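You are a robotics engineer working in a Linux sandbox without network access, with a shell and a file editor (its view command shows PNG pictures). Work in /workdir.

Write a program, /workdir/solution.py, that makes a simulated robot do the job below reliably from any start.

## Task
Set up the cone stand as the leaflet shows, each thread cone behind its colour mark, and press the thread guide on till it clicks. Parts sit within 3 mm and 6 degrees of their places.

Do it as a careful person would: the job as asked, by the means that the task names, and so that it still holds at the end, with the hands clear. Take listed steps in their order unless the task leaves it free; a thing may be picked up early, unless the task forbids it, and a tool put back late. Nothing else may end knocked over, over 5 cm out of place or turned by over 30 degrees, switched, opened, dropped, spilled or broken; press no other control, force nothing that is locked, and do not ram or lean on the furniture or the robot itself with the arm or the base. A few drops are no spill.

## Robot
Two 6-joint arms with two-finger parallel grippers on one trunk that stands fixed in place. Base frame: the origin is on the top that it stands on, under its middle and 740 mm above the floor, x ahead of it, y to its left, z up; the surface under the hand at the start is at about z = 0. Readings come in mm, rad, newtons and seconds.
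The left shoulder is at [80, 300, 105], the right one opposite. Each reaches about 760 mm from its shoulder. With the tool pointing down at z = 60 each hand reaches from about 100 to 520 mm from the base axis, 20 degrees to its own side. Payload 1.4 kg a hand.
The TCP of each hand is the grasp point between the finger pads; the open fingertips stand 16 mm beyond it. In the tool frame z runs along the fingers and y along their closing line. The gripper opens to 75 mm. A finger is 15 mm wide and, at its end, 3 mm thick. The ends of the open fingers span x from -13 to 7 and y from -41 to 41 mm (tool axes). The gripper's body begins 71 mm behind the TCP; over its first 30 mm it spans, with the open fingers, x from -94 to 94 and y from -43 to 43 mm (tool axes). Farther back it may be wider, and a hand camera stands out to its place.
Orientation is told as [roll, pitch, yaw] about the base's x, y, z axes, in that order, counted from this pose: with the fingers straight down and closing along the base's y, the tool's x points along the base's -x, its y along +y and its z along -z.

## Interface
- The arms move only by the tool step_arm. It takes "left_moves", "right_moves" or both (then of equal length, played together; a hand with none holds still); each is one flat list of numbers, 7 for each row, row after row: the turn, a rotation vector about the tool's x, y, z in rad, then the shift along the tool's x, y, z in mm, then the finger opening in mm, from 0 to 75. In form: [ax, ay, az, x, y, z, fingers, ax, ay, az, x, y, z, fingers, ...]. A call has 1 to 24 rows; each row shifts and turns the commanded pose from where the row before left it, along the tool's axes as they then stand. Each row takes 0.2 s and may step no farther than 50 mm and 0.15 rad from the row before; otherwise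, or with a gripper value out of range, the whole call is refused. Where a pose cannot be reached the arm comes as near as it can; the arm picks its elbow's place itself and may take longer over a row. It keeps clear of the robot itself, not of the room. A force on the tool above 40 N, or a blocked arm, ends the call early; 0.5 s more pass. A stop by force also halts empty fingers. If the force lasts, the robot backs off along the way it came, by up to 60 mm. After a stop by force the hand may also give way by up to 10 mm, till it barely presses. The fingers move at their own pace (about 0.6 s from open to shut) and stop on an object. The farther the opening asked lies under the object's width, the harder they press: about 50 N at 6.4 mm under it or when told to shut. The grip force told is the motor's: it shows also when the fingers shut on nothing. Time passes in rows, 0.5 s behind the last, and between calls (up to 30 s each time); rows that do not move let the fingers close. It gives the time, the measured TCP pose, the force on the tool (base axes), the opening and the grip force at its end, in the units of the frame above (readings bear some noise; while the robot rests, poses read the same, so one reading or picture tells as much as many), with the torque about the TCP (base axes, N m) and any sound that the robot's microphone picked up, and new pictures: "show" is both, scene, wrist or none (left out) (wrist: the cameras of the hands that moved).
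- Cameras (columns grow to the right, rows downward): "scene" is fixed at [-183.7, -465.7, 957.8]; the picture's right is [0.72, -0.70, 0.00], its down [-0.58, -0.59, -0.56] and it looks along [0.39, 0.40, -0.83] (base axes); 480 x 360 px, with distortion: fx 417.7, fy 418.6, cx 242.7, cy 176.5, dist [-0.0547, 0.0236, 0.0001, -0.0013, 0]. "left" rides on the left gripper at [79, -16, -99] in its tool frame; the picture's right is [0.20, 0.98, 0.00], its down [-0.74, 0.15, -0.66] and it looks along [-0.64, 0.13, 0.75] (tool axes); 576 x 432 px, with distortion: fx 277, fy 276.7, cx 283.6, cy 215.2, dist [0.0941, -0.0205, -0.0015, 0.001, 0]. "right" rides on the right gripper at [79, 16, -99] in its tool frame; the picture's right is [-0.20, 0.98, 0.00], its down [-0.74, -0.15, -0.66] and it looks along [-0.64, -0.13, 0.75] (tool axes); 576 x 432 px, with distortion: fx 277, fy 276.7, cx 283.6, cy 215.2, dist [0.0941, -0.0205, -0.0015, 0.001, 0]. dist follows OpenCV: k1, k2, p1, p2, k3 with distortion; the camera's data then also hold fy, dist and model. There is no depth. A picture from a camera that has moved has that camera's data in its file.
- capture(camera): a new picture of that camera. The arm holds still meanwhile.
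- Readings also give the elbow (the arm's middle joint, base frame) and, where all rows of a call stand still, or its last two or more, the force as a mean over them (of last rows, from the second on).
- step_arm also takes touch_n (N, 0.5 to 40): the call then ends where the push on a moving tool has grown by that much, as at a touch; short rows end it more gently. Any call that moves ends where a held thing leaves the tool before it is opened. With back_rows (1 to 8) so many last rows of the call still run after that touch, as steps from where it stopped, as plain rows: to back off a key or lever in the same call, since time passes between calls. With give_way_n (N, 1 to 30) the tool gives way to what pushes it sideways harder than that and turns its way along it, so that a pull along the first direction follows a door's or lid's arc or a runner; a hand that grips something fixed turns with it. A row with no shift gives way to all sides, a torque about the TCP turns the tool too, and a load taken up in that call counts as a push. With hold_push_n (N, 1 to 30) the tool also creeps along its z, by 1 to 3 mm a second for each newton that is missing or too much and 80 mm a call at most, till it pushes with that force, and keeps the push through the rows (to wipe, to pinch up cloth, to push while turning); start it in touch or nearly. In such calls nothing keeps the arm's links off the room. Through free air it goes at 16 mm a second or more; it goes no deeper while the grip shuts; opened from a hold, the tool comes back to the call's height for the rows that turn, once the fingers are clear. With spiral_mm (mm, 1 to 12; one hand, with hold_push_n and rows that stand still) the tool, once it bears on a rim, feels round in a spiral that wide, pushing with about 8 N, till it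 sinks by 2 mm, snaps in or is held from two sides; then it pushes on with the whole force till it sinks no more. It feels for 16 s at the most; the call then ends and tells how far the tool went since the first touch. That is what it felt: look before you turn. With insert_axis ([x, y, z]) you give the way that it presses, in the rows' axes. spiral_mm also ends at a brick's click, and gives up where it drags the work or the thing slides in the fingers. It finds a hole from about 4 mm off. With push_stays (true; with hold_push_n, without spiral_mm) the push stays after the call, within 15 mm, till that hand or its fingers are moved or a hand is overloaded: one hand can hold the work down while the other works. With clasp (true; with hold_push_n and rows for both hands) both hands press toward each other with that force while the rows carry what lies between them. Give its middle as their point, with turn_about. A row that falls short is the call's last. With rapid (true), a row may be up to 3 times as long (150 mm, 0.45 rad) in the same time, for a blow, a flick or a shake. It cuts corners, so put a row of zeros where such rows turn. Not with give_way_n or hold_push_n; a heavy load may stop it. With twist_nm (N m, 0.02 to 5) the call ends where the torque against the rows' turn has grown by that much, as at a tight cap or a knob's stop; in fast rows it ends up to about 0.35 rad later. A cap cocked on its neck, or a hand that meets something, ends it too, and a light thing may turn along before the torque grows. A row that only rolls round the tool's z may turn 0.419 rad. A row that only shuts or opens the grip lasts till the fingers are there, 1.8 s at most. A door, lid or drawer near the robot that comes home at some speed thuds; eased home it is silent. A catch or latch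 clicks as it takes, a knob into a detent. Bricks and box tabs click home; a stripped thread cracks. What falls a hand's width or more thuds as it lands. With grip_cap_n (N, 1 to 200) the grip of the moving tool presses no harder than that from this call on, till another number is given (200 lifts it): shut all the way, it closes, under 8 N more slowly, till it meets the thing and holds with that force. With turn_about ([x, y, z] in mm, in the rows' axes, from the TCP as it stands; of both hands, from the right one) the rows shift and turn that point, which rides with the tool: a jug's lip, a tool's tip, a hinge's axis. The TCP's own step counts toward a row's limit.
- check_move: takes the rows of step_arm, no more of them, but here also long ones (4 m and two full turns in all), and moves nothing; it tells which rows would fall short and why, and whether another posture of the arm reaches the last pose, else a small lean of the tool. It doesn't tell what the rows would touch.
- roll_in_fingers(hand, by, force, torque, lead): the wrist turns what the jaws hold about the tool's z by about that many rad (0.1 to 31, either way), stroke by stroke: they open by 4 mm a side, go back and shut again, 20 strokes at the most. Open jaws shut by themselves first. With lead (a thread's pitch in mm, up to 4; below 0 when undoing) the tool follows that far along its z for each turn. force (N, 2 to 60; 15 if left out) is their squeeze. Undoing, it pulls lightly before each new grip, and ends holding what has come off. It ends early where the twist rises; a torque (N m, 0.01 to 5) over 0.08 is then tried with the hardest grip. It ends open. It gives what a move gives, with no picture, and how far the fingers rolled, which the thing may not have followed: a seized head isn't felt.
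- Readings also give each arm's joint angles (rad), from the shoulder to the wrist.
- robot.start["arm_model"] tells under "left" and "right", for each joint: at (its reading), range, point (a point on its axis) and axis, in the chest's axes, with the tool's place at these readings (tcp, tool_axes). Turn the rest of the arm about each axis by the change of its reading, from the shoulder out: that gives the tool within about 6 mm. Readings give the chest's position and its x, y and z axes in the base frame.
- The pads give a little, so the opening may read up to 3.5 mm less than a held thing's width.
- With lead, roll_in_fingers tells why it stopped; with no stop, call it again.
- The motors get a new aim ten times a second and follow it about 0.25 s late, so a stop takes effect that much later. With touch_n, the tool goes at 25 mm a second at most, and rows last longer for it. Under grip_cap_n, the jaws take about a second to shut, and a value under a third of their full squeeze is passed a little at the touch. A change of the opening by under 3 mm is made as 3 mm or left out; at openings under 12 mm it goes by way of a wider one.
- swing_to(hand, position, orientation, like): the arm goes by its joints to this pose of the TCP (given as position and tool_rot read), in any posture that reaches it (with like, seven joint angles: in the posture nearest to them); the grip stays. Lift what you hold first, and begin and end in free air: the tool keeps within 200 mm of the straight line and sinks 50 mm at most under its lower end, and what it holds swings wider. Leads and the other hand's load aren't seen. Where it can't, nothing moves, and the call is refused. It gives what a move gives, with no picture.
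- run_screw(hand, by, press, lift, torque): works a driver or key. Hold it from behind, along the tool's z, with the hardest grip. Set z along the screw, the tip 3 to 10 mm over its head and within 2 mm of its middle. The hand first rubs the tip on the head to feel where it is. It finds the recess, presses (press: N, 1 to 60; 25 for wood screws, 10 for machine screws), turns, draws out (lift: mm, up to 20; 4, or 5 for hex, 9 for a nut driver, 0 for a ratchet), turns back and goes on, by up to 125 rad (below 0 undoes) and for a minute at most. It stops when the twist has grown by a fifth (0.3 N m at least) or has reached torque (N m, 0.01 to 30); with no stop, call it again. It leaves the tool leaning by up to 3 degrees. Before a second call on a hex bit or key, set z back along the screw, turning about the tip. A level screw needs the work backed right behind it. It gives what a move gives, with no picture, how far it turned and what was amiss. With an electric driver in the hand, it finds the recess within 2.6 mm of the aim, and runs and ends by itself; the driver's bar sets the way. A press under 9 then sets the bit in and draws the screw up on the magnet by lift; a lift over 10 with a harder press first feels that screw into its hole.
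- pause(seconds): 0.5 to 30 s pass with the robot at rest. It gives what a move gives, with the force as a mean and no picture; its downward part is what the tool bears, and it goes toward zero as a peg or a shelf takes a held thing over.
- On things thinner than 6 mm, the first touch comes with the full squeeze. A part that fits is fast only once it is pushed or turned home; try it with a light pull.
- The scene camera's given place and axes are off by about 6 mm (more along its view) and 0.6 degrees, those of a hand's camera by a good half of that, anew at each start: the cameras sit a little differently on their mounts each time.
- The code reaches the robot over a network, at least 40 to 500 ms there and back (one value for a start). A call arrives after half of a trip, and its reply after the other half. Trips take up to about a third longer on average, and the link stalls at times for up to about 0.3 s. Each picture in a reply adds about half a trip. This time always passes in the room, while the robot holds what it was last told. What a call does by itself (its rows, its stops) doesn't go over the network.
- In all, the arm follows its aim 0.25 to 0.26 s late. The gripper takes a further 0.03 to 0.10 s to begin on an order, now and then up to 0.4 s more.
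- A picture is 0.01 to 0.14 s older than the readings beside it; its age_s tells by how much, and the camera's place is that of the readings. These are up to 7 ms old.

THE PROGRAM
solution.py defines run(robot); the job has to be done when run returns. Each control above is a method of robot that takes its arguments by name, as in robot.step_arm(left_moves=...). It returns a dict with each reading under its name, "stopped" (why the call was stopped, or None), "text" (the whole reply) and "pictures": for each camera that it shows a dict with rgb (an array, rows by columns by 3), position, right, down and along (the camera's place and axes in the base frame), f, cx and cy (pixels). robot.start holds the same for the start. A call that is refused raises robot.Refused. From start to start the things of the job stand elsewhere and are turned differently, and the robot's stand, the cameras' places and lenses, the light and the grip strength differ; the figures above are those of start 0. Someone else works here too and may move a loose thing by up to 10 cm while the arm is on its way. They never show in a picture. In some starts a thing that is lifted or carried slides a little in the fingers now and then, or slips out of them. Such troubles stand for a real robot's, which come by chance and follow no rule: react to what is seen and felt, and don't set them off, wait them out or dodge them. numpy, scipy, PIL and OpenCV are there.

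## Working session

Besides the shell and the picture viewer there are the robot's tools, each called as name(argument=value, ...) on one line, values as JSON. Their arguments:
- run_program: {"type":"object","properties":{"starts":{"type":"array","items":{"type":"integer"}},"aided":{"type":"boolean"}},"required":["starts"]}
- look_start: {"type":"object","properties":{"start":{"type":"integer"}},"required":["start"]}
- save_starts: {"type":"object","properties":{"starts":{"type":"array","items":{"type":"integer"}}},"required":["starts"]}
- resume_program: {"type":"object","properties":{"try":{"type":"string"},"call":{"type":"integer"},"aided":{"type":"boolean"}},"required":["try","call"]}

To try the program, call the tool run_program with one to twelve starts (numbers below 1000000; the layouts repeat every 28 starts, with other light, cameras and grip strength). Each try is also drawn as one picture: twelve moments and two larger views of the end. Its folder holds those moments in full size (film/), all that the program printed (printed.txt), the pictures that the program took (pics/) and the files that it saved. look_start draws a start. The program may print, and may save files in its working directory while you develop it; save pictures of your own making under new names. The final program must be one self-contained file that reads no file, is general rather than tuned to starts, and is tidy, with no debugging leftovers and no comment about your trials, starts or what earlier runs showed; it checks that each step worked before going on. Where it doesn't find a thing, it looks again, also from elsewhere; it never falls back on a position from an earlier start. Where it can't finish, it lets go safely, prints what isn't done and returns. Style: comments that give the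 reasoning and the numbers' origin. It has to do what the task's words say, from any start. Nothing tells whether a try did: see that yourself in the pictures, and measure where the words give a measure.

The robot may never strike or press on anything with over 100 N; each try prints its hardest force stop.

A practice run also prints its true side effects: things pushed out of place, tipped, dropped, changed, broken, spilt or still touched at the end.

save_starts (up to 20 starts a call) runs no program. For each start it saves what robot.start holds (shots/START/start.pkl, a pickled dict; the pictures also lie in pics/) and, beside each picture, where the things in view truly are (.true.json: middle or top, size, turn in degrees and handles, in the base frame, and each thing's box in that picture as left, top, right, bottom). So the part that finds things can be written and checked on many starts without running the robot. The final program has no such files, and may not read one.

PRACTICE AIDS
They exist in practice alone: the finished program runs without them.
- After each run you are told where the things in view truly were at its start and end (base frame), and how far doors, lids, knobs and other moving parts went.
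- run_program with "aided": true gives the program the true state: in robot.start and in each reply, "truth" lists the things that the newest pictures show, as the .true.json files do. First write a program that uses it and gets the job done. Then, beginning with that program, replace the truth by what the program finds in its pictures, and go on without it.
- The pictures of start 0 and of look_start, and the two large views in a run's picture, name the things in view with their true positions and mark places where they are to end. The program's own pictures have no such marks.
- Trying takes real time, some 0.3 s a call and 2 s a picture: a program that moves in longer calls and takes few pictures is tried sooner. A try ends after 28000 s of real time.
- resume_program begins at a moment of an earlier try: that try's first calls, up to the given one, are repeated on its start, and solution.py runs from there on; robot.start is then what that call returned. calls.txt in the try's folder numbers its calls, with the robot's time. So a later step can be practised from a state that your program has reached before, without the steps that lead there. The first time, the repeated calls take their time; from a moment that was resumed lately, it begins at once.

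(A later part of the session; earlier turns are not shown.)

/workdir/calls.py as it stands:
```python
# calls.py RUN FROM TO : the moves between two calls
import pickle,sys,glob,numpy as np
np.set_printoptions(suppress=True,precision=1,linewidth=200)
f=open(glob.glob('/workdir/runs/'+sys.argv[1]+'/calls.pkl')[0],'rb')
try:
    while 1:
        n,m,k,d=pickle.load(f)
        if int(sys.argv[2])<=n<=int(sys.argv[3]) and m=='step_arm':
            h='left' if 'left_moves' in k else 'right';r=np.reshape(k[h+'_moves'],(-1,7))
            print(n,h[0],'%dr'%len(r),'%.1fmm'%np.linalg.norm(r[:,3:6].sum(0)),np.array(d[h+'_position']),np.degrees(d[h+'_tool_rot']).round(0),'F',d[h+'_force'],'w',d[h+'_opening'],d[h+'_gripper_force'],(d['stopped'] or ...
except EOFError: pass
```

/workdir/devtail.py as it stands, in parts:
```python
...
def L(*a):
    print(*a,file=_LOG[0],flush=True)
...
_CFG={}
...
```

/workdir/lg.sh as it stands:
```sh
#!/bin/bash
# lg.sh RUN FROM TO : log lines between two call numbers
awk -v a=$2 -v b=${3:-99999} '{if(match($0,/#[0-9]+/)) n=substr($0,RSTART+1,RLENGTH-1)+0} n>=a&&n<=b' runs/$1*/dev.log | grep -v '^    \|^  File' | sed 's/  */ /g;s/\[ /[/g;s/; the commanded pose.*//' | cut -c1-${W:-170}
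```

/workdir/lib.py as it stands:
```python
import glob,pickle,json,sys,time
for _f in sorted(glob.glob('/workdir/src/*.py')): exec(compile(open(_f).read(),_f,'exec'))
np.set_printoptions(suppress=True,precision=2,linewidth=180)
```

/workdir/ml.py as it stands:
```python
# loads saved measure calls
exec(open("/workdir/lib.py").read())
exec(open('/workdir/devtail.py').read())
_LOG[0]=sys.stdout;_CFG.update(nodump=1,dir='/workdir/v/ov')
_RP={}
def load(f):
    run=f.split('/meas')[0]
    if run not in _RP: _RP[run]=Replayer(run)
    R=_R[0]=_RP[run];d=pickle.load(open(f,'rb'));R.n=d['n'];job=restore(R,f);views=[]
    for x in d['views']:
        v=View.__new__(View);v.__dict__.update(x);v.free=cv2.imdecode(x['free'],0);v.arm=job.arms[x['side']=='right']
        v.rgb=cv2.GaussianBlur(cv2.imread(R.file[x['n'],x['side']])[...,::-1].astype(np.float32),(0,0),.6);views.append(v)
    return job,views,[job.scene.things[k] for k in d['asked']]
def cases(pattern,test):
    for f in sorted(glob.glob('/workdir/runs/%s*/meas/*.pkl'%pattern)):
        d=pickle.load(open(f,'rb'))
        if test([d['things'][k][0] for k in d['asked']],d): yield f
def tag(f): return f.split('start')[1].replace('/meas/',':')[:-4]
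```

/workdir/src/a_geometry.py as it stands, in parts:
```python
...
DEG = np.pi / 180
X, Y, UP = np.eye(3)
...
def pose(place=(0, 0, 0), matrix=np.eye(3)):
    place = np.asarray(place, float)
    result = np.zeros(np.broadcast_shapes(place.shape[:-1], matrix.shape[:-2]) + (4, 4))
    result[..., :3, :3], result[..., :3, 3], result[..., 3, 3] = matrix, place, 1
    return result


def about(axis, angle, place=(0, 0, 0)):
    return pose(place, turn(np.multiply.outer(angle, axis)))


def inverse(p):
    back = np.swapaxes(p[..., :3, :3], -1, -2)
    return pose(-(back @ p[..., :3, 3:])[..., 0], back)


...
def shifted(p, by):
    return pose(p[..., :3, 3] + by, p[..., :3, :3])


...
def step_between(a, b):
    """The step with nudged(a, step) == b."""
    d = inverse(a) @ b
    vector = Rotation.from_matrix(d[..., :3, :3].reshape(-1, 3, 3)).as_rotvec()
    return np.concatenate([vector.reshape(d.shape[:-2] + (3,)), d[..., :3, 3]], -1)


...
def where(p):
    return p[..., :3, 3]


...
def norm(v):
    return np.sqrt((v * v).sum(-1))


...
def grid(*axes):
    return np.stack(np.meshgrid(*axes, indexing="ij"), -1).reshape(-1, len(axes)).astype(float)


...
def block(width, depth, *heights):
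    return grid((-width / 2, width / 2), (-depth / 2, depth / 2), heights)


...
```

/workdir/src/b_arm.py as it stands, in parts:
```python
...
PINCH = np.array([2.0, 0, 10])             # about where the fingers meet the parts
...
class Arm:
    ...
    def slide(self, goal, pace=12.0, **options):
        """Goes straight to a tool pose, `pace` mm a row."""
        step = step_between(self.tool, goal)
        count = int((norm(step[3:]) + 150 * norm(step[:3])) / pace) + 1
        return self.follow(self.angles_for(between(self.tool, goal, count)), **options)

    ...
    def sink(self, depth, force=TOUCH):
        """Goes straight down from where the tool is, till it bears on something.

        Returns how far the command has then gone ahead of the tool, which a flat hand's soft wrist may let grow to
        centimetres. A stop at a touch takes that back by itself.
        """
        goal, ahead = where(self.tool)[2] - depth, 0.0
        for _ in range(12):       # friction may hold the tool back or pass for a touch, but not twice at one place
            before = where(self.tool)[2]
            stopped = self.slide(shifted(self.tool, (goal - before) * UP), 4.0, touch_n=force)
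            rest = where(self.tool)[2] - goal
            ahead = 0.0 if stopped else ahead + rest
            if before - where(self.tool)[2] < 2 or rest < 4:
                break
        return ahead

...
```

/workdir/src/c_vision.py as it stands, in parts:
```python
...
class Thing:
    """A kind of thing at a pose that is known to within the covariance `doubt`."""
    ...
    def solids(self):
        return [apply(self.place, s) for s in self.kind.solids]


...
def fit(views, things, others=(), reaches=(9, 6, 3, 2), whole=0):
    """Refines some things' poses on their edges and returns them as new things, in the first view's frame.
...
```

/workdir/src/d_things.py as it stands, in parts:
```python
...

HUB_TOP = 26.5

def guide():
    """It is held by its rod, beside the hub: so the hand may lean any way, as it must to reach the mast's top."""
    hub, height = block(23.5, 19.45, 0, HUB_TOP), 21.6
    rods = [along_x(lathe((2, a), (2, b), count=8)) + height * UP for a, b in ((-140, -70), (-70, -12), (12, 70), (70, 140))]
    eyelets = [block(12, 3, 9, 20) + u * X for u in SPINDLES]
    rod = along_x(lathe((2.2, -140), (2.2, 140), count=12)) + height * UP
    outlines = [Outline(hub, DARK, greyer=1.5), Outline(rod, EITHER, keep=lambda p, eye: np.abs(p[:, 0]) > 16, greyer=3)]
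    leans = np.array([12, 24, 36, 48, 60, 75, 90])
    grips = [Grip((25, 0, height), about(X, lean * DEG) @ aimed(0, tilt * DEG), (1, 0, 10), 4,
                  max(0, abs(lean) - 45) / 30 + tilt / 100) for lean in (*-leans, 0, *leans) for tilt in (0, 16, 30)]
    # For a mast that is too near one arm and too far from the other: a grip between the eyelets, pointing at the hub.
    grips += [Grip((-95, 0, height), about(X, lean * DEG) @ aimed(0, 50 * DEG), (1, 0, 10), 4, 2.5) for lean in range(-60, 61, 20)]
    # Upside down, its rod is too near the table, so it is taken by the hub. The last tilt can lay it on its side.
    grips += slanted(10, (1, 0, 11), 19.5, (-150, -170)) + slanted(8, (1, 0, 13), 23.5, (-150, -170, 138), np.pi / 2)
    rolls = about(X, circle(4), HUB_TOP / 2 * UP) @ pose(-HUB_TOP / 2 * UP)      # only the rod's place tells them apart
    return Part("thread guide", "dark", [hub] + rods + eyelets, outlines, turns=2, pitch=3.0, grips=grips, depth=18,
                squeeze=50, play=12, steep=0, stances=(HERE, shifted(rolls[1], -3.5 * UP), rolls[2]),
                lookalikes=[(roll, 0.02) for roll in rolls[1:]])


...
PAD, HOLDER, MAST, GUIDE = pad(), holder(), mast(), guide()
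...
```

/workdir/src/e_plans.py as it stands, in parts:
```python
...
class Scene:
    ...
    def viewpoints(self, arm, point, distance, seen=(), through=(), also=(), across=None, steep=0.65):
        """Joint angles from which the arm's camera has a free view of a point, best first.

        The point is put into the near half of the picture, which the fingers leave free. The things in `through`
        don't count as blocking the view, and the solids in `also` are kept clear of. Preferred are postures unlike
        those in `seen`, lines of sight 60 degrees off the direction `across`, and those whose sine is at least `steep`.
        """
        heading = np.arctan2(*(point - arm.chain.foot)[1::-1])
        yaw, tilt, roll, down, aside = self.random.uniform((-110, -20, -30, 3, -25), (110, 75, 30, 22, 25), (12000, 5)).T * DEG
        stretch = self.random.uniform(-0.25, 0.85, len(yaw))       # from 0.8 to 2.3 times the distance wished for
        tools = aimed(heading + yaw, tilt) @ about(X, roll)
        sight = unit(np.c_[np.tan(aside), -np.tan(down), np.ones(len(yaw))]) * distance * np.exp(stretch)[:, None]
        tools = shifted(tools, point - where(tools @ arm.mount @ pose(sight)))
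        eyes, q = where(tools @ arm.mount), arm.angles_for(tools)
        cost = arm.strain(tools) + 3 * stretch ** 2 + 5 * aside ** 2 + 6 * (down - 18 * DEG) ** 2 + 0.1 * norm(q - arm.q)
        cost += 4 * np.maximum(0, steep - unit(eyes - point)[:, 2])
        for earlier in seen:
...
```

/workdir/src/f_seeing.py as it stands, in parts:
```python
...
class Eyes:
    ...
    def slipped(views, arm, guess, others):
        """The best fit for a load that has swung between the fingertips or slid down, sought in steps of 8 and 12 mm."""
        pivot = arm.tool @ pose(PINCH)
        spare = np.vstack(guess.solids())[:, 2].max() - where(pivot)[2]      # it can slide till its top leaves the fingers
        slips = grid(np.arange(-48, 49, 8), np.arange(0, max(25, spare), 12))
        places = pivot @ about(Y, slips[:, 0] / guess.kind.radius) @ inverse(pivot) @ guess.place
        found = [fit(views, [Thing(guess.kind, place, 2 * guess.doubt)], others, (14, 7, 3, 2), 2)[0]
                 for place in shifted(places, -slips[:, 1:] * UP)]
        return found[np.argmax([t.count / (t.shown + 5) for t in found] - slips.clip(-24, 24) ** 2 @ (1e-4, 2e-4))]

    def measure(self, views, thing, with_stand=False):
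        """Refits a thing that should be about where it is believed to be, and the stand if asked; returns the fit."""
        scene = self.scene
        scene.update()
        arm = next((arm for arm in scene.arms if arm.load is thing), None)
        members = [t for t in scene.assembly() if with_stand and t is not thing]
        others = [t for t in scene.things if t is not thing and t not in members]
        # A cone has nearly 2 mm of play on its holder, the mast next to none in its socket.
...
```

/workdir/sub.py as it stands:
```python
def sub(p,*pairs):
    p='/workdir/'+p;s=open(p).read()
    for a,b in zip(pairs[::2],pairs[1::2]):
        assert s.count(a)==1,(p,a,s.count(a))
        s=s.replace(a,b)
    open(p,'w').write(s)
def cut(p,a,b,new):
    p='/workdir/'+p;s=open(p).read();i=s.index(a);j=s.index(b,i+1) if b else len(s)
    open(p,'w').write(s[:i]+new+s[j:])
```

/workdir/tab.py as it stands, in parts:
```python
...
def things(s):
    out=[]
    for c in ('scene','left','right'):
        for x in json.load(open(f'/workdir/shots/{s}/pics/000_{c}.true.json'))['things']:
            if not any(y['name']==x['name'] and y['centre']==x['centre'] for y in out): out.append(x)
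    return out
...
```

```bash
cd /workdir; W=220 ./lg.sh 033_start232 757 1200 | grep -v ' appr .* short 0.0'; grep -A1 '^stock' runs/033_start232/dev.log | grep -v '^stock\|^--' | cut -c1-260
```

```text
 see #757 v1 guide d[-1.5 3.4 -26.4] 6.6deg s0.63 n59 at [246.9 -134.2 18. ] FAIL SLIPFIT
!! #757 Setback: the thread guide is not where it was
stock #781 6 views 12s missing ['thread guide']
stock #803 12 views 9s missing ['thread guide']
stock #845 27 views 11s missing ['thread guide']
stock #886 42 views 11s missing ['thread guide']
!! #886 Setback: no thread guide is to be seen that can be brought to its place
stock #902 3 views 7s missing ['thread guide']
stock #924 9 views 10s missing ['thread guide']
stock #965 24 views 3s missing []
== #965 2364s thread guide [300. -56. 32.] -> [0. 0. 190.] left cost 46.3 tilt 10 RELAY [111. 91. 31.] 4.7s
 see #972 v1 guide d[2.6 0. 1.6] 1.8deg s0.49 n24 at [302.8 -55.8 34. ] FAIL
!! #972 Setback: the thread guide is not where it was
stock #992 6 views 1s missing []
== #992 2450s thread guide [302. -48. 39.] -> [0. 0. 190.] left cost 48.5 tilt 10 RELAY [439. 61. 31.] 5.0s
 see #999 v1 guide d[-0.6 -0.1 -0.3] 0.7deg s0.73 n27 at [301.4 -48. 39. ] 
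 grip #1004 23.3 45.2
 grip #1005 23.3 45.6
 see #1007 v1 guide d[-0.1 0.1 -0.3] 1.5deg s0.84 n37 at [299.8 -45.9 61.9] 
 sink #1014 ahead 12.7 of 18.0 F [2.2, -1.6, 7.0]
 set down #1017 [439. 60. 31.]
 see #1018 v1 guide d[0.6 -0.6 1.8] 4.0deg s0.63 n112 at [439.3 60.2 27.2] 
== #1018 2515s thread guide [439. 60. 27.] -> [0. 0. 190.] left cost 34.4 tilt 34 RELAY [435. 33. 30.] 5.6s
 see #1022 v1 guide d[-0.6 0.6 -0.1] 4.5deg s0.85 n161 at [438.7 60.8 27.1] 
 grip #1029 23.3 45.8
 grip #1030 23.3 45.6
 see #1032 v1 guide d[0.3 -1. -0.7] 1.3deg s0.54 n103 at [436.7 61.5 61.6] SLIPFIT
 sink #1038 ahead 14.3 of 16.6 F [1.6, 0.3, 3.0]
 set down #1041 [435. 34. 31.]
 see #1042 v1 guide d[-0.5 0.6 0.9] 3.1deg s0.67 n127 at [441. 29. 27.1] 
== #1042 2568s thread guide [441. 29. 27.] -> [0. 0. 190.] left cost 34.4 tilt 34 RELAY [435. 33. 30.] 5.8s
 see #1045 v1 guide d[0.1 -0.2 0.1] 4.3deg s0.85 n159 at [441.1 28.8 27.1] 
 grip #1050 23.3 45.2
 grip #1051 23.3 45.3
 see #1053 v1 guide d[-0.2 -0.2 -0.6] 4.6deg s0.48 n92 at [440.9 30. 60.5] SLIPFIT
 sink #1059 ahead 16.0 of 14.9 F [-3.6, 1.8, 4.1]
 set down #1062 [436. 33. 32.]
 see #1063 v1 guide d[-0.2 0.5 -0.6] 1.8deg s0.77 n146 at [439.1 30.5 26.9] 
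== #1063 2614s thread guide [439. 31. 27.] -> [0. 0. 190.] left cost 34.4 tilt 32 RELAY [434. 33. 30.] 7.7s
 see #1066 v1 guide d[1.4 1.2 -0.4] 3.1deg s0.86 n161 at [440.5 31.7 26.5] 
 grip #1072 23.3 46.8
 grip #1073 23.3 46.1
 see #1075 v1 guide d[-0.2 -0.6 -0.7] 1.6deg s0.56 n108 at [439.2 32.6 60. ] SLIPFIT
 sink #1081 ahead 13.7 of 17.6 F [-1.6, 0.1, 6.0]
 set down #1084 [435. 35. 31.]
 see #1085 v1 guide d[-1.9 -0.1 1.2] 2.4deg s0.78 n149 at [437.6 32.4 26.8] 
== #1085 2665s thread guide [438. 32. 27.] -> [0. 0. 190.] left cost 34.4 tilt 33 RELAY [433. 35. 30.] 5.4s
 see #1088 v1 guide d[0.2 0.2 0.6] 2.9deg s0.83 n158 at [437.8 32.6 27.4] 
 grip #1093 23.3 45.6
 grip #1094 23.3 45.7
 see #1096 v1 guide d[0.6 -1.2 -1.2] 0.9deg s0.54 n104 at [435.7 31.8 56.2] SLIPFIT
 sink #1103 ahead 14.0 of 15.4 F [-1.2, -0.5, 8.3]
 set down #1106 [432. 35. 33.]
 see #1107 v1 guide d[-1.3 -0.3 1. ] 3.5deg s0.72 n136 at [437.2 30.5 27. ] 
== #1107 2713s thread guide [437. 31. 27.] -> [0. 0. 190.] left cost 34.4 tilt 34 RELAY [432. 33. 30.] 5.6s
 see #1110 v1 guide d[1.1 -0.5 -0.4] 3.8deg s0.83 n156 at [438.2 30. 26.6] 
 grip #1116 23.3 45.7
 grip #1117 23.3 46.0
 see #1119 v1 guide d[0.7 -0.8 -0.9] 1.3deg s0.54 n104 at [437.2 31.1 57.8] SLIPFIT
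 sink #1125 ahead 12.9 of 19.3 F [0.3, 0.4, 5.7]
 set down #1128 [433. 34. 31.]
 see #1129 v1 guide d[-0.8 0.8 1.4] 2.4deg s0.80 n152 at [438.2 30.3 27. ] 
== #1129 2759s thread guide [438. 30. 27.] -> [0. 0. 190.] right cost 13.6 tilt 41 RELAY [110. 76. 19.] 5.8s
 see #1136 v1 guide d[2.3 -1.3 1.4] 3.0deg s0.77 n129 at [440.5 29. 28.4] 
 appr #1143 short 2.4 miss [0.2 1.1 2.9] [0.6 -0.1 0.4] F [-1.3, 1.1, 5.8]
 grip #1144 23.3 45.6
 grip #1145 23.3 45.5
 see #1147 v1 guide d[1.4 -1.5 0.9] 1.5deg s0.96 n168 at [441.8 23. 46.9] 
 sink #1154 ahead 18.3 of 18.4 F [-0.6, -2.1, 4.6]
 set down #1157 [111. 74. 21.]
 see #1158 v1 guide d[2.1 1.7 -1.3] 1.9deg s0.64 n103 at [113.3 82.6 10.3] 
== #1158 2835s thread guide [113. 83. 10.] -> [0. 0. 190.] right cost 7.2 tilt 30 1.8s
 see #1162 v1 guide d[1.8 1.9 2.1] 1.6deg s0.65 n72 at [115.2 84.5 12.4] 
 appr #1165 short 16.0 miss [6.6 1.4 14.6] [0.9 0.2 0.3] F [1.7, 0.0, 6.5]
!! #1165 Setback: the fingers met something before the thread guide
stock #1191 6 views 1s missing []
== #1191 2934s thread guide [112. 88. 13.] -> [0. 0. 190.] right cost 4.3 tilt 0 0.7s
 see #1194 v1 guide d[-1.8 -1. -0.7] 0.5deg s0.75 n86 at [110.1 86.5 12.1] 
 grip #1199 4.1 57.6
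 grip #1200 4.1 58.5
    pad tray [327 229   3] l0; green cone [ 277 -476   60] l0; red cone [ 373 -461   60] l0; blue cone [ 262 -381   60] l0; yellow cone [ 357 -367   60] l0; base [ 268 -101    7] l0; pad [260 311  15] l0; pad [254 234  15] l0; pad [247 160  16] l0; pad [336 30
    pad tray [328 230   4] l0; base [ 270 -101    7] l0; cone tray [ 317 -422    4] l0 s0.97; guide rest [ 421 -117    3] l0 s0.99; leaflet [ 539 -169   53] l0 s0.91; guide [ 235 -136   11] l110 s0.76
    pad tray [328 230   4] l0; base [ 267 -101    7] l0; cone tray [ 317 -422    3] l0 s0.97; guide rest [ 423 -118    3] l0 s0.99; leaflet [ 534 -167   53] l0 s0.91; guide [ 235 -136   15] l112 s0.76
    pad tray [327 228   4] l0; base [ 267 -102    7] l0; cone tray [ 317 -422    4] l0 s0.97; guide rest [ 422 -118    3] l0 s0.99; leaflet [ 534 -168   54] l0 s0.91
    pad tray [327 228   4] l0; base [ 267 -102    7] l0; cone tray [ 317 -423    4] l0 s0.97; guide rest [ 422 -117    3] l0 s0.99; leaflet [ 532 -168   54] l0 s0.91
    pad tray [327 229   3] l0; base [ 267 -102    7] l0; cone tray [ 318 -420    3] l0 s0.97; guide rest [ 422 -117    2] l0 s0.99; leaflet [ 532 -168   54] l0 s0.91
    pad tray [327 229   3] l0; base [ 267 -102    7] l0; cone tray [ 317 -421    3] l0 s0.97; guide rest [ 423 -117    2] l0 s0.99; leaflet [ 532 -168   54] l0 s0.91
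    pad tray [327 228   3] l0; base [ 267 -101    7] l0; cone tray [ 317 -421    3] l0 s0.97; guide rest [ 423 -115    2] l0 s0.99; leaflet [ 531 -167   54] l0 s0.91
    pad tray [326 230   4] l0; base [ 267 -101    7] l0; cone tray [ 318 -421    2] l0 s0.97; guide rest [ 422 -116    2] l0 s0.99; leaflet [ 532 -169   54] l0 s0.91
    pad tray [327 230   3] l0; base [ 267 -101    7] l0; cone tray [ 316 -422    3] l0 s0.97; guide rest [ 423 -116    1] l0 s0.99; leaflet [ 532 -169   55] l0 s0.91; guide [300 -55  19] l178 s0.68
    pad tray [329 229   3] l0; base [ 268 -101    7] l0; cone tray [ 319 -422    3] l0 s0.97; guide rest [ 426 -116    2] l0 s0.99; leaflet [ 533 -167   55] l0 s0.91; guide [302 -48  26] l179 s0.68
    pad tray [328 227   3] l0; base [ 267 -101    8] l0; cone tray [ 319 -422    3] l0 s0.97; guide rest [ 421 -119    3] l0 s0.99; leaflet [ 534 -164   55] l0 s0.91; guide [112 101  13] l90 s0.68
```

```bash
cd /workdir; W=220 ./lg.sh 033_start236 566 650 | grep -v ' appr .* short 0.0'; echo; W=220 ./lg.sh 033_start247 560 725 | grep -v ' appr .* short 0.0'; echo;  W=220 ./lg.sh 033_start226 500 570 | grep -v ' appr .* short 0.0'; cat mc.py | head -60
```

```text
 see #566 v2 base d[0.1 -0.4 0.1] 0.1deg s0.88 n424 | mast d[0.5 0. -2.3] 0.1deg s0.87 n124 rel [-0.4 0.4 9.7] [-0. -0.1] 
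== #566 1307s thread guide [409. -212. 10.] -> [0. 0. 190.] right cost 3.6 tilt 7 RELAY [151. 24. 31.] 1.7s
 see #572 v1 guide d[0.2 -0.6 -0.4] 2.9deg s0.90 n78 at [408.8 -212.2 9.4] 
 grip #577 4.0 49.9
 grip #578 4.0 49.9
 see #580 v1 guide d[1.2 1.6 0.2] 2.0deg s0.82 n58 at [407.7 -212.1 34.1] 
 sink #589 ahead 21.1 of 17.9 F [-0.2, 3.4, 15.4]
 set down #592 [121. -37. 31.]
 see #593 v1 guide d[-3.5 -1.7 0.4] 5.6deg s0.83 n85 at [108.8 -60.8 -0.5] 
== #593 1372s thread guide [109. -61. -1.] -> [0. 0. 190.] right cost 3.5 tilt 4 RELAY [153. 23. 32.] 2.3s
 see #596 v1 guide d[-1.1 1.4 0.3] 2.3deg s0.76 n66 at [107.7 -59.5 -0.2] 
 grip #602 4.0 50.4
 grip #603 4.0 50.5
 see #605 v1 guide d[1.2 0.2 1.4] 0.7deg s0.71 n51 at [109. -60.1 39.9] 
 sink #611 ahead 13.4 of 17.8 F [1.5, 2.6, 8.8]
 set down #614 [152. 22. 29.]
 see #615 v1 guide d[-0.8 -2.5 1.1] 3.9deg s0.89 n93 at [140.7 -2.5 -0.3] 
== #615 1412s thread guide [141. -3. -0.] -> [0. 0. 190.] right cost 0.5 tilt 38 0.1s
 see #618 v1 guide d[-0.3 -0.9 3.4] 4.0deg s0.79 n61 at [140.4 -3.4 3.1] 
 grip #624 4.0 49.7
 grip #625 4.0 50.3
 see #627 v1 guide d[0.9 1.3 -0.4] 1.1deg s0.88 n66 at [140.6 -4.1 35.9] 
 watcher True 0.2s
 see #633 v2 base d[0.2 -0. 0. ] 0.7deg s0.93 n312 | guide d[0.4 -0.4 -0.9] 1.1deg s0.80 n102 rel [-1.5 -0.7 233.2] [0.3 0.7] 
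 see #638 v2 base d[0.2 0.2 -0. ] 0.0deg s0.93 n313 | guide d[0.1 -0.1 -0.2] 0.4deg s0.77 n98 rel [1.2 1.6 220.8] [-0.1 -1. ] 
 sink #641 ahead -1.3 of 16.1 F [0.1, 0.9, 2.8]
 see #643 v2 base d[0. -0.2 -0.5] 0.2deg s0.94 n297 | guide d[-0.2 0.2 0.2] 0.5deg s0.88 n115 rel [0.1 0.2 193.9] [0.6 0.3] 
 sink #644 ahead 3.9 of 6.9 F [-0.2, 0.3, 0.5]
 see #648 v2 base d[-0.4 0.5 0.4] 0.3deg s0.94 n269 | guide d[-1.4 0.5 1.6] 2.3deg s0.88 n155 rel [-0.2 -0.4 191.3] [0.5 2.4] 

 see #560 v2 base d[0.2 -0. -0.5] 0.1deg s0.96 n441 | mast d[-0.3 0.4 -0. ] 0.4deg s0.82 n84 rel [-0. -0.7 27.1] [0.3 0.4] 
 sink #561 ahead 0.5 of 18.1 F [-0.5, -0.9, 1.8]
 see #565 v2 base d[-0.1 -0.3 0.2] 0.1deg s0.94 n439 | mast d[-0.4 -0.3 -0.9] 0.5deg s0.96 n130 rel [-0.1 -0.4 10.9] [0.1 0.4] 
== #565 1195s thread guide [379. -236. 9.] -> [0. 0. 190.] right cost 1.4 tilt 35 0.1s
 see #571 v1 guide d[-0.8 0.1 0.1] 2.5deg s0.71 n62 at [378.4 -235.4 9.4] 
 grip #576 3.4 58.2
 grip #577 3.4 57.5
 see #579 v1 guide d[0.1 -0.5 -0.3] 1.0deg s0.71 n67 at [375.2 -236.6 35.2] 
 #580 r 24r [239.2 -174.8 267.3] F [-0.6, 0.4, 0.5] w 0.0 35.5 stopped in row 22 (right hand): the held thing left the tool
!! #580 Setback: the right arm stopped in row 22 (right hand): the held thing left the tool
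stock #594 4 views 6s missing []
== #594 1263s thread guide [233. -355. 14.] -> [0. 0. 190.] right cost 10.0 tilt 22 RELAY [118. 56. 20.] 1.8s
 see #598 v1 guide d[0.3 -0.3 0. ] 0.6deg s0.30 n24 at [232.9 -355.5 13.9] FAIL
!! #598 Setback: the thread guide is not where it was
 GONE thread guide [233. -355. 14.] thread guide [223.6 -358.4 -6.9] y-79.8 l16.4 s0.22 n67
stock #611 4 views 2s missing []
== #611 1312s thread guide [242. -107. 3.] -> [0. 0. 190.] right cost 6.2 tilt 10 RELAY [127. 110. 31.] 0.7s
 see #615 v1 guide d[-4.1 1.4 -0.3] 6.3deg s0.84 n47 at [238.2 -105.1 2.3] 
 see #617 v1 guide d[2.1 -1.2 0.7] 0.7deg s0.79 n54 at [240.3 -106.3 3. ] 
 grip #622 3.4 58.0
 grip #623 3.4 57.8
 see #625 v1 guide d[2.7 -1.4 2.8] 3.0deg s0.42 n27 at [242. -108.6 42.7] SLIPFIT
 sink #633 ahead 13.4 of 18.6 F [4.0, 7.2, 4.5]
 set down #636 [123. 169. 27.]
 see #637 v1 guide d[-0.6 -1.5 -0.5] 4.9deg s0.26 n20 at [106.3 148.3 0.4] FAIL
!! #637 Setback: the thread guide is not where it was
 GONE thread guide [107. 150. 1.] thread guide [106.6 139.9 0.1] y61.5 l11.5 s0.25 n80
stock #661 5 views 4s missing []
== #661 1437s thread guide [105. 141. 0.] -> [0. 0. 190.] left cost 4.1 tilt 16 RELAY [344. 319. 31.] 0.8s
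 see #668 v1 guide d[-1.9 1. 0.4] 1.7deg s0.59 n44 at [103.2 141.9 0.9] 
 grip #673 3.8 58.1
 grip #674 3.8 58.1
 see #676 v1 guide d[1.5 -1.1 1. ] 3.9deg s0.81 n60 at [105.3 142.2 38.5] 
 sink #683 ahead 17.1 of 18.1 F [2.0, 0.2, 10.8]
 set down #686 [343. 319. 29.]
 see #687 v1 guide d[-2. 1. 1.3] 4.4deg s0.87 n74 at [319.8 329.6 1.6] 
== #687 1500s thread guide [320. 330. 2.] -> [0. 0. 190.] right cost 1.0 tilt 47 0.1s
 see #694 v1 guide d[2. -1.7 -3.2] 3.1deg s0.58 n48 at [321.7 327.8 -1.6] 
 see #696 v1 guide d[-0.3 -0.4 -0. ] 0.5deg s0.58 n49 at [321.4 327.5 -1.6] 
 grip #701 3.8 58.5
 grip #702 3.8 57.6
 see #704 v1 guide d[2.3 -0.3 -1. ] 2.0deg s0.63 n52 at [322.7 325.9 33.1] 
 watcher True 0.2s
 see #712 v2 base d[-0.1 -0.5 -0.4] 0.1deg s0.92 n282 | guide d[0.4 0.5 -0.3] 0.5deg s0.85 n121 rel [-1.7 0.2 228.1] [0.5 0.2] 
 see #716 v2 base d[-0.3 0.1 0.4] 0.1deg s0.91 n282 | guide d[0. -0. -0.] 0.2deg s0.84 n123 rel [-0.4 -0.9 220.5] [-0.3 0.2] 
 sink #722 ahead 2.0 of 16.7 F [-0.2, 0.6, 0.4]
 see #724 v2 base d[0.1 -0.2 0.1] 0.2deg s0.90 n275 | guide d[-0.2 -0.2 0.1] 0.2deg s0.87 n117 rel [-0.3 -0.6 196.2] [-0.2 0.5] 
 sink #725 ahead 3.3 of 9.2 F [0.3, -0.1, 3.4]

 see #500 v1 mast d[-0.1 -1.2 0. ] 0.7deg s0.71 n68 at [413.8 84.2 7.4] 
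 grip #506 7.4 45.6
 grip #507 7.4 45.8
 watcher True 0.1s
 see #513 v2 base d[-0.5 0.8 1.5] 0.2deg s0.92 n452 | mast d[1.5 0.3 0. ] 0.3deg s0.82 n105 rel [-4.2 0.7 61.4] [0.4 -0.1] 
 watcher True 0.4s
 see #519 v3 base d[2. 0.6 -0.4] 0.0deg s0.86 n714 | mast d[-0. -0.6 -0.6] 0.1deg s0.86 n154 rel [-0.8 -0.7 49.8] [0.5 0.4] 
 appr #521 short -1.5 miss [0.2 -1.2 -1.5] [0.1 0.2 0.1] F [0.6, -0.7, -0.6]
 sink #522 ahead -1.8 of 15.5 F [2.0, -1.2, 0.8]
 see #524 v2 base d[-1.1 0.2 -0.1] 0.2deg s0.86 n427 | mast d[-0.1 0.6 0. ] 0.0deg s0.92 n76 rel [-0.4 -0.4 23.8] [0.6 0.3] 
 sink #525 ahead 14.5 of 14.8 F [-0.2, -1.4, 4.1]
!! #525 Setback: the mast sticks on its way down
 watcher True 0.2s
 see #533 v2 base d[0.2 -0.3 0.4] 0.2deg s0.88 n448 | mast d[0.1 0. -0.6] 0.1deg s0.87 n108 rel [-3. -1.9 58.6] [0.7 0.4] 
 watcher True 0.3s
 see #539 v3 base d[-0.8 -0.4 0.6] 0.1deg s0.88 n727 | mast d[-0.1 0.2 -1.2] 0.1deg s0.82 n171 rel [-1.3 0.4 48.3] [0.2 0.2] 
 sink #542 ahead 0.5 of 15.6 F [0.8, -2.1, 0.5]
 see #544 v2 base d[0. 0.2 -0.7] 0.2deg s0.93 n432 | mast d[-0.1 0.1 -0. ] 0.0deg s0.92 n105 rel [-0.3 -0.3 26.8] [0.1 -0.1] 
 sink #546 ahead 24.4 of 17.8 F [0.6, 1.0, 5.7]
!! #546 Setback: the mast sticks on its way down
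 watcher True 0.1s
 see #555 v2 base d[1.1 0.3 0. ] 0.2deg s0.90 n511 | mast d[0.2 2.3 -1. ] 1.0deg s0.78 n101 rel [-3.7 -1.7 63.4] [1. -0.1] 
 watcher True 0.3s
 see #561 v3 base d[0.8 0.2 0.5] 0.1deg s0.91 n798 | mast d[-0.1 -0.2 -6.8] 0.1deg s0.83 n171 rel [2.2 -2. 42.3] [-0.3 0.4] 
 sink #565 ahead 0.1 of 15.0 F [1.3, -2.1, 1.1]
 see #567 v2 base d[-0.4 -0.1 -0.7] 0.2deg s0.95 n433 | mast d[-0. 0. -0.] 0.0deg s0.89 n99 rel [-0.6 0.3 26.6] [0.3 0.2] 
 sink #569 ahead 10.4 of 17.6 F [1.4, -1.5, 2.9]
import sys
ARGS=sys.argv[1:];sys.argv=['x']
exec(open('fake.py').read())
def snaps(d): return sorted(glob.glob(d+'/snap/*.pkl'),key=lambda f:int(f.split('/')[-1][:-4]))
def stage(d,name):
    out=[]
    for f in snaps(d):
        s=pickle.load(open(f,'rb'))
        if any(a['load'] is not None for a in s['arms']): continue
        n=sum(x[2] is not None for x in s['things']);k={'pad':(0,4),'holder':(4,8),'cone':(8,12),'mast':(12,13),'guide':(13,14)}[name]
        if k[0]<=n<k[1]: out.append(f)
    return out
def scatter(rs,name,stance,dirs,wide=90):
  while 1:
    fs=stage(dirs[rs.integers(len(dirs))],name)
    if not fs: continue
    f=fs[rs.integers(len(fs))];job=fakejob(f);sc=job.scene;seats=job.open_seats()
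    pairs=[(t,s) for s in seats for t in sc.of(s.kind) if t.seat is None]
    if not pairs: continue
    t,seat=pairs[rs.integers(len(pairs))];u=rs.uniform()
    for k in range(30):
        p=(where(t.place)*u+where(seat.place)*(1-u)+rs.normal(size=3)*wide)*(1,1,0)
        st=t.kind.stances[stance] if stance<len(t.kind.stances) else about(X,np.pi,42*UP)
        place=shifted(about(UP,rs.uniform(0,6.3))@st,p)
        if -30<p[0]<650 and Obstacles(sc.fixtures([t])+sc.walls).gap([apply(place,s)[None] for s in t.kind.solids])[0]>0:
            t.place=place;return f,job,t,seat
DIRS=sorted(glob.glob('/workdir/runs/024_*'))
if ARGS and ARGS[0]=='route':
    name,stance,n=ARGS[1],int(ARGS[2]),int(ARGS[3]);rs=np.random.default_rng(1);bad=[];costs=[];t0=time.time()
    for k in range(n):
        f,job,t,seat=scatter(rs,name,stance,DIRS);leg=job.scene.route(t,seat.place)
        if leg: costs.append(leg.cost)
        else:
            h=Holds(job.scene,t,np.array([t.place,seat.place]));r=np.isfinite(h.cost[0]).sum();h.check(0,0);h.check(0,1)
            near=min(((Obstacles(x.solids()).gap([s[None] for s in t.solids()])[0],x.kind.name) for x in job.scene.things if x is not t))
            bad.append('%s %s ax%.0f reach %d clear %d near %.0f %s'%(f.split('start')[1].replace('/snap','')[:-4],apply(t.place,t.kind.middle)[:2].round(),np.arctan2(*t.place[1::-1,2 if stance or name=='mast' else 0])/DEG,r,np.isfinite(h.cost[0]).sum(),*near))
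    L(name,stance,'no route',len(bad),'of',n,'costs',np.percentile(costs,(25,50,75,95)).round(),'%.1fs each'%((time.time()-t0)/n))
    for b in bad[:int(ARGS[4]) if ARGS[4:] else 12]: L('   ',b)
def chains():
    src=open('/workdir/src/e_plans.py').read();i=src.index('class Holds');exec(src[i:].replace('_, a, g, end = legs[0]','_, a, g, end = legs[0];CH[:]=[self,legs]'),globals())
CH=[]
def ftilt(t): return np.arctan2(-t[2,0],-t[2,2])/DEG
def chain():
    h,legs=CH;out=[]
    for p,a,g,e in legs:
        ts=[h.tools[x,g,h.cost[x,a,g].argmin()] for x in (p,e)]
        out.append('%s g%.0f@%.0f [t%.0f r%.0f %.1f]->[t%.0f r%.0f %.1f] %s l%.0f'%('LR'[a],ftilt(h.grips[g].tool),apply(h.grips[g].tool,(1,0,9))[2],ftilt(ts[0]),np.arcsin(ts[0][2,1])/DEG,h.cost[p,a,g].min(),ftilt(ts[1]),np.arcsin(ts[1][2,1])/DEG,h.cost[e,a,g].min(),apply(h.places[e],h.kind.middle)[:2].round(),lean_of(h.places[e])/DEG))
    return ' | '.join(out)
if ARGS and ARGS[0]=='chain':
    chains();name,stance,n=ARGS[1],int(ARGS[2]),int(ARGS[3]);rs=np.random.default_rng(1)
    for k in range(n):
        f,job,t,seat=scatter(rs,name,stance,DIRS);leg=job.scene.route(t,seat.place)
        L(apply(t.place,t.kind.middle)[:2].round(),'ax%.0f'%(np.arctan2(*t.place[1::-1,2])/DEG),leg and chain())
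```

```bash
cd /workdir; export OMP_NUM_THREADS=1; W=220 ./lg.sh 033_start224 100 215 ; python3 calls.py 033_start224 118 131
```

```text
 see #103 v1 pad d[-2.8 3.1 1.3] 4.1deg s0.82 n50 at [234.5 349.2 13.6] 
 see #105 v1 pad d[0.2 -0.5 -0.1] 1.1deg s0.78 n47 at [234.6 348.6 13.5] 
 appr #109 short 0.0 miss [-0.8 -0.3 -0.7] [-0.3 0.2 0.1] F [-0.3, -1.6, 0.3]
 grip #110 49.9 10.2
 grip #111 48.8 4.3
 see #113 v1 pad d[0.3 0.6 2.1] 5.6deg s1.00 n58 at [234. 348.6 42.9] 
 watcher False 0.9s
 see #116 v1 base d[0.7 0.2 -0.4] 0.2deg s0.96 n147 | pad d[0. -0.1 -0.1] 0.3deg s1.00 n58 rel [52.1 1.4 109.8] [0.2 0. ] 
 appr #121 short 0.0 miss [0.7 0.2 -1.1] [0. 0.1 0. ] F [0.1, 0.1, -1.0]
 see #122 v1 base d[1.2 0.6 0.8] 0.2deg s0.98 n168 | pad d[-0. -0. 0.] 0.1deg s1.00 n52 rel [53.9 -0.4 95. ] [0. -0.1] 
 appr #125 short 0.0 miss [0.6 0.1 -0.3] [-0.3 -0. -0.1] F [0.3, 0.4, 0.0]
 sink #127 ahead 11.0 of 16.7 F [0.3, -1.8, 3.9]
 see #128 v1 base d[-0.7 0.3 -0.9] 0.1deg s0.98 n206 | pad d[-4. 6.6 -1.7] 46.1deg s1.00 n33 rel [48.5 -3.9 70.3] [37. 16.8] SLIPFIT
 NOT ENTERED
 see #130 v1 base d[0.9 0.2 0.3] 0.1deg s0.96 n169 | pad d[-0.7 1.3 0.3] 2.8deg s0.92 n34 rel [46.2 -5. 94.3] [39.1 18.6] 
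!! #130 Setback: the felt pad is far off its line
 see #134 v1 pad d[0.2 -0.1 0. ] 0.9deg s0.83 n40 at [174.1 -116.8 109.1] 
 appr #138 short 0.0 miss [0.2 0.1 0.7] [0. 0. -0.1] F [3.6, -6.5, 1.1]
 sink #139 ahead 1.1 of 18.7 F [3.8, -6.4, 0.7]
 set down #142 [295. -209. 39.]
 see #143 v1 pad d[1.2 0.5 0.8] 1.1deg s0.17 n9 at [290.3 -208.7 14.5] FAIL
!! #143 Setback: the felt pad is not where it was
stock #161 5 views 1s missing []
== #161 465s felt pad [160. 350. 12.] -> [54. 0. 12.] left cost 6.0 tilt 5 RELAY [443. 330. 19.] 0.4s
 see #166 v1 pad d[-1.6 0.4 0.3] 0.2deg s0.86 n56 at [158.8 350. 12.5] 
 appr #170 short 0.0 miss [0.6 0.4 -0.3] [-0.1 -0.2 -0.3] F [-0.4, -0.2, 0.6]
 grip #171 49.1 3.5
 grip #172 49.1 3.6
 see #174 v1 pad d[-0.3 -0.7 2.6] 1.4deg s0.84 n58 at [158.8 349.1 42.9] 
 appr #179 short 0.0 miss [1.5 0.8 0.9] [-0.1 -0.1 0.1] F [-1.4, -1.0, 0.0]
 sink #181 ahead 0.0 of 18.9 F [-0.8, 0.5, -0.4]
 set down #184 [444. 330. 15.]
 see #185 v1 pad d[1. 1. -6.5] 0.4deg s1.00 n65 at [439.8 330. -0.2] 
== #185 520s felt pad [294. -215. -3.] -> [54. 0. 12.] right cost 2.8 tilt 12 0.3s
 see #191 v1 pad d[-1.4 -2.4 0.5] 4.8deg s0.89 n56 at [293. -217.4 -2.3] 
 appr #195 short 0.0 miss [-0.8 -0.2 1.1] [0. 0. -0.1] F [-1.3, 2.0, 2.9]
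 grip #196 46.4 5.8
 grip #197 47.6 4.8
 see #199 v1 pad d[1.3 -2.7 1.2] 1.3deg s0.97 n62 at [293.6 -218.8 39.5] 
 watcher True 0.7s
 see #205 v2 base d[-1.3 -0.1 -0.9] 0.2deg s0.96 n372 | pad d[-0.1 -0.6 0.5] 0.5deg s0.93 n84 rel [54.2 2.5 110.5] [-0.2 -0.4] 
 appr #208 short 0.0 miss [-0.1 -0.5 -1.3] [0.1 0.1 0.1] F [2.6, 1.6, 1.4]
 see #210 v2 base d[0.3 -0. 0. ] 0.0deg s0.95 n357 | pad d[-0. -0.2 0.1] 0.1deg s0.87 n80 rel [53.9 -0. 95.7] [-0.2 -0.1] 
 appr #214 short 0.0 miss [-0. -0.2 -0.7] [-0.1 0.1 -0.1] F [-0.6, -0.5, -0.9]
118 l 2r 5.2mm [ 171.2 -127.3  121.7] [ -0. -31. -72.] F [0.4, -0.3, 0.7] w 49.1 4.4  
119 l 1r 1.1mm [ 171.9 -129.1  121.9] [ -0. -32. -72.] F [0.7, -0.8, 1.1] w 49.1 4.5  
120 l 1r 1.4mm [ 171.2 -127.8  120.9] [ -0. -31. -72.] F [-0.8, -0.7, -0.4] w 49.1 4.5  
121 l 1r 1.4mm [ 172.9 -127.6  120.8] [ -0. -31. -72.] F [0.1, 0.1, -1.0] w 49.1 4.8  
123 l 2r 6.0mm [ 171.8 -128.5  117.3] [ -1. -32. -72.] F [1.5, -3.1, 1.7] w 49.1 4.5  
124 l 2r 4.9mm [ 174.5 -126.7  112.2] [ -1. -31. -72.] F [-0.1, -0.2, -0.5] w 49.1 4.8  
125 l 1r 1.3mm [ 174.1 -127.4  112.3] [  0. -31. -72.] F [0.3, 0.4, 0.0] w 49.1 3.8  
126 l 5r 16.8mm [ 172.6 -129.4  105.1] [ -1. -32. -72.] F [0.2, 0.2, 2.5] w 49.1 4.6  
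127 l 3r 9.4mm [ 172.  -129.2   97.4] [ -1. -32. -72.] F [0.3, -1.8, 3.9] w 48.8 3.8  
129 l 8r 37.7mm [ 173.3 -127.9  121.3] [ -0. -31. -72.] F [-0.7, 0.5, -1.2] w 49.1 4.5  
131 l 3r 0.0mm [ 173.4 -127.9  121.3] [ -0. -31. -72.] F [0.0, 0.5, -0.6] w 49.1 4.2  
```

```bash
cd /workdir; export OMP_NUM_THREADS=1; cp -r src bak/src10; cat > /tmp/e1.py <<'E'
exec(open('sub.py').read())
sub('src/e_plans.py','''self.random.uniform((-110, -20, -30, 3, -25), (110, 75, 30, 22, 25), (12000, 5)).T * DEG''',
'''self.random.uniform((-110, -20, -30, 3, -38), (110, 75, 30, 22, 38), (18000, 5)).T * DEG''')
sub('src/b_arm.py','''            before = where(self.tool)[2]
            stopped = self.slide(shifted(self.tool, (goal - before) * UP), 4.0, touch_n=force)
            rest = where(self.tool)[2] - goal
            ahead = 0.0 if stopped else ahead + rest
            if before - where(self.tool)[2] < 2 or rest < 4:
                break
''','''            before = where(self.tool)
            stopped = self.slide(shifted(self.tool, (goal - before[2]) * UP), 4.0, touch_n=force)
            moved, rest = where(self.tool) - before, where(self.tool)[2] - goal
            ahead = 0.0 if stopped else ahead + rest
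            if -moved[2] < max(2, norm(moved[:2])) or rest < 4:      # a hand that is held up also swerves
                break
''')
sub('src/d_things.py','HUB_TOP = 26.5','HUB_TOP, ROD_HEIGHT = 26.5, 21.6',
'''    hub, height = block(23.5, 19.45, 0, HUB_TOP), 21.6
''','''    hub, height = block(23.5, 19.45, 0, HUB_TOP), ROD_HEIGHT
''')
sub('src/f_seeing.py','''        """The best fit for a load that has swung between the fingertips or slid down, sought in steps of 8 and 12 mm."""
        pivot = arm.tool @ pose(PINCH)
        spare = np.vstack(guess.solids())[:, 2].max() - where(pivot)[2]      # it can slide till its top leaves the fingers
        slips = grid(np.arange(-48, 49, 8), np.arange(0, max(25, spare), 12))
        places = pivot @ about(Y, slips[:, 0] / guess.kind.radius) @ inverse(pivot) @ guess.place
        found = [fit(views, [Thing(guess.kind, place, 2 * guess.doubt)], others, (14, 7, 3, 2), 2)[0]
                 for place in shifted(places, -slips[:, 1:] * UP)]
        return found[np.argmax([t.count / (t.shown + 5) for t in found] - slips.clip(-24, 24) ** 2 @ (1e-4, 2e-4))]
''','''        """The best fit for a load that has swung between the fingertips or slid down, sought in steps of 8 and 12 mm.

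        The guide may also have rolled about its rod. Small slips are likelier than large ones.
        """
        pivot = arm.tool @ pose(PINCH)
        spare = np.vstack(guess.solids())[:, 2].max() - where(pivot)[2]      # it can slide till its top leaves the fingers
        slips = grid(np.arange(-48, 49, 8), np.arange(0, max(25, spare), 12))
        places = pivot @ about(Y, slips[:, 0] / guess.kind.radius) @ inverse(pivot) @ guess.place
        trials = list(zip(shifted(places, -slips[:, 1:] * UP), slips.clip(-24, 24) ** 2 @ (1e-4, 2e-4)))
        if guess.kind is GUIDE:
            rolls = about(X, np.arange(-90, 91, 15) * DEG, ROD_HEIGHT * UP) @ pose(-ROD_HEIGHT * UP)
            trials += [(guess.place @ roll, 0.03) for roll in rolls]
        found = [(fit(views, [Thing(guess.kind, place, 2 * guess.doubt)], others, (14, 7, 3, 2), 2)[0], handicap)
                 for place, handicap in trials]
        return max(found, key=lambda pair: pair[0].count / (pair[0].shown + 5) - pair[1])[0]
''')
E
python3 /tmp/e1.py; cat > m1.py <<'E'
exec(open('ml.py').read())
for f in sys.argv[1:]:
    job,views,th=load('/workdir/runs/'+f);_CFG['draw']=1
    try: job.eyes.measure(views,th[-1],len(th)>1)
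    except Trouble as e: L(e)
E
python3 m1.py 033_start232/meas/{583,586,589,598,605,623,652,673}.pkl; ls v/ov | tail -3
```

```text
  see #583 v2 base d[-4.   0.9 -0.1] 0.4deg s0.78 n248 | guide d[ 2.6 -3.1  1.3] 3.3deg s0.43 n54 rel [  0.5  23.7 192.1] [ 0.2 -7.9]  SLIPFIT
  see #586 v2 base d[ 2.6 -0.6  0.3] 1.1deg s0.87 n250 | guide d[-4.4 -2.2  4.8] 8.5deg s0.51 n72 rel [  5.9   0.4 215.1] [-9.4 -1.4]  SLIPFIT
  see #589 v2 base d[ 0.9 -0.7  0.2] 0.3deg s0.88 n208 | guide d[-16.   -1.9   7.3] 45.0deg s0.83 n119 rel [ -2.8 -19.4 236.2] [-0.4 41.1]  SLIPFIT
  see #598 v3 base d[ 0.6 -0.2 -1.2] 0.1deg s0.87 n301 | guide d[-12.9  -1.9   3.8] 39.4deg s0.68 n155 rel [ -1.  -13.3 226.4] [-0.6 36.1]  SLIPFIT
  see #605 v2 base d[-0.1 -1.4 -1.7] 1.3deg s0.82 n192 | guide d[-13.2  -3.6   4.5] 39.8deg s0.78 n143 rel [ -2.2 -18.8 200.7] [-0.6 35.2]  SLIPFIT
  see #623 v2 base d[-2.2  0.3 -0.2] 0.7deg s0.82 n229 | guide d[-12.2  -2.    3.3] 35.7deg s0.80 n124 rel [ -2.1  -5.9 212.7] [ 2.6 30.6]  SLIPFIT
  see #652 v2 base d[-2.9  0.  -0.4] 1.0deg s0.82 n329 | guide d[-6.8 -2.1  0. ] 31.7deg s0.72 n108 rel [ -3.2   1.3 203.6] [ 2.4 25.7]  SLIPFIT
  see #673 v2 base d[-1.8 -1.6 -0.8] 1.2deg s0.83 n204 | guide d[ 0.  -0.9  0. ] 2.8deg s0.41 n70 rel [ -5.1   4.8 204.4] [ 3.7 -2. ]  SLIPFIT
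623_thread_guide.jpg
652_thread_guide.jpg
673_thread_guide.jpg
```

```bash
cd /workdir; export OMP_NUM_THREADS=1; cat > m2.py <<'E'
exec(open('ml.py').read())
_f3=fit
def fit(views,things,others=(),*a,**k):
    out=_f3(views,things,others,*a,**k);g=out[-1]
    L('     fit',len(things),'roll0 %.0f'%(step_between(G0,things[-1].place)[0]/DEG),(step_between(G0,g.place)/[DEG,DEG,DEG,1,1,1]).round(),'s%.2f n%d/%d'%(g.support,g.count,g.shown)) if g.support>.45 or len(things)>1 else 0
    return out
for f in sys.argv[1:]:
    job,views,th=load('/workdir/runs/'+f);_CFG['draw']=1;G0=th[-1].place.copy()
    try: job.eyes.measure(views,th[-1],len(th)>1)
    except Trouble as e: L(e)
E
python3 m2.py 033_start232/meas/{583,586,673}.pkl
```

```text
     fit 7 roll0 0 [-2.  2.  1. -3. -2.  1.] s0.43 n54/126
     fit 1 roll0 0 [-5. 11. -5. -6. -0.  6.] s0.51 n72/141
     fit 1 roll0 0 [-1. 11. -6. -9.  1.  6.] s0.56 n76/136
     fit 1 roll0 0 [-1. 10. -5. -5.  2.  7.] s0.57 n77/135
     fit 1 roll0 0 [ 3.  9. -5.  0.  5.  8.] s0.58 n77/132
     fit 1 roll0 0 [ 2. 16. -9. -2.  5.  9.] s0.56 n79/142
     fit 1 roll0 0 [-1. 17. -9. -6.  3. 12.] s0.45 n69/152
     fit 1 roll0 15 [14.  2.  1. -1.  5.  3.] s0.47 n56/119
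     fit 1 roll0 45 [45.  2.  1. -1. 15.  8.] s0.58 n68/118
     fit 1 roll0 75 [76.  2. -1. -2. 20. 18.] s0.47 n55/116
     fit 7 roll0 45 [48.  2. -1. -1. 15. 10.] s0.52 n67/129
  see #583 v2 base d[-4.   0.9 -0.1] 0.4deg s0.78 n248 | guide d[ 2.6 -3.1  1.3] 3.3deg s0.43 n54 rel [  0.5  23.7 192.1] [ 0.2 -7.9]  SLIPFIT
     fit 7 roll0 0 [ 2.  7. -5. -1.  4.  5.] s0.51 n72/140
     fit 1 roll0 -0 [-2.  8. -5. -3.  2.  4.] s0.52 n73/141
     fit 1 roll0 0 [ 5.  7. -4. -2.  6.  5.] s0.45 n64/142
     fit 1 roll0 0 [ 1. 10. -6. -3.  6.  7.] s0.46 n68/148
     fit 1 roll0 -90 [-90.   8.   2.  -2. -19.  25.] s0.48 n67/141
     fit 1 roll0 0 [-2.  8. -5. -3.  2.  4.] s0.52 n73/141
     fit 1 roll0 30 [35. -0.  1. -1. 13.  2.] s0.50 n63/127
     fit 1 roll0 45 [40. -0.  0. -2. 13.  3.] s0.47 n61/130
     fit 1 roll0 60 [58.  4. -8. -0. 21. 14.] s0.54 n79/145
     fit 1 roll0 75 [72.  1. -1. -1. 21. 14.] s0.45 n60/132
     fit 1 roll0 90 [89.  1. -8.  2. 24. 25.] s0.51 n71/139
     fit 7 roll0 -2 [-3.  8. -5. -1.  2.  4.] s0.55 n79/144
  see #586 v2 base d[ 2.6 -0.6  0.3] 1.1deg s0.87 n250 | guide d[-4.4 -2.2  4.8] 8.5deg s0.51 n72 rel [  5.9   0.4 215.1] [-9.4 -1.4]  SLIPFIT
     fit 7 roll0 0 [ 3. -1.  0. -1.  0.  0.] s0.41 n70/169
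     fit 1 roll0 0 [ 4. -1.  0. -2.  1.  0.] s0.45 n77/171
     fit 1 roll0 0 [ 4. -1.  0. -2.  1.  0.] s0.45 n77/171
     fit 1 roll0 15 [23. -0. -0. -4.  4.  0.] s0.55 n88/159
     fit 7 roll0 23 [23. -0. -1. -5.  4.  0.] s0.50 n81/161
  see #673 v2 base d[-1.8 -1.6 -0.8] 1.2deg s0.83 n204 | guide d[ 0.  -0.9  0. ] 2.8deg s0.41 n70 rel [ -5.1   4.8 204.4] [ 3.7 -2. ]  SLIPFIT
```

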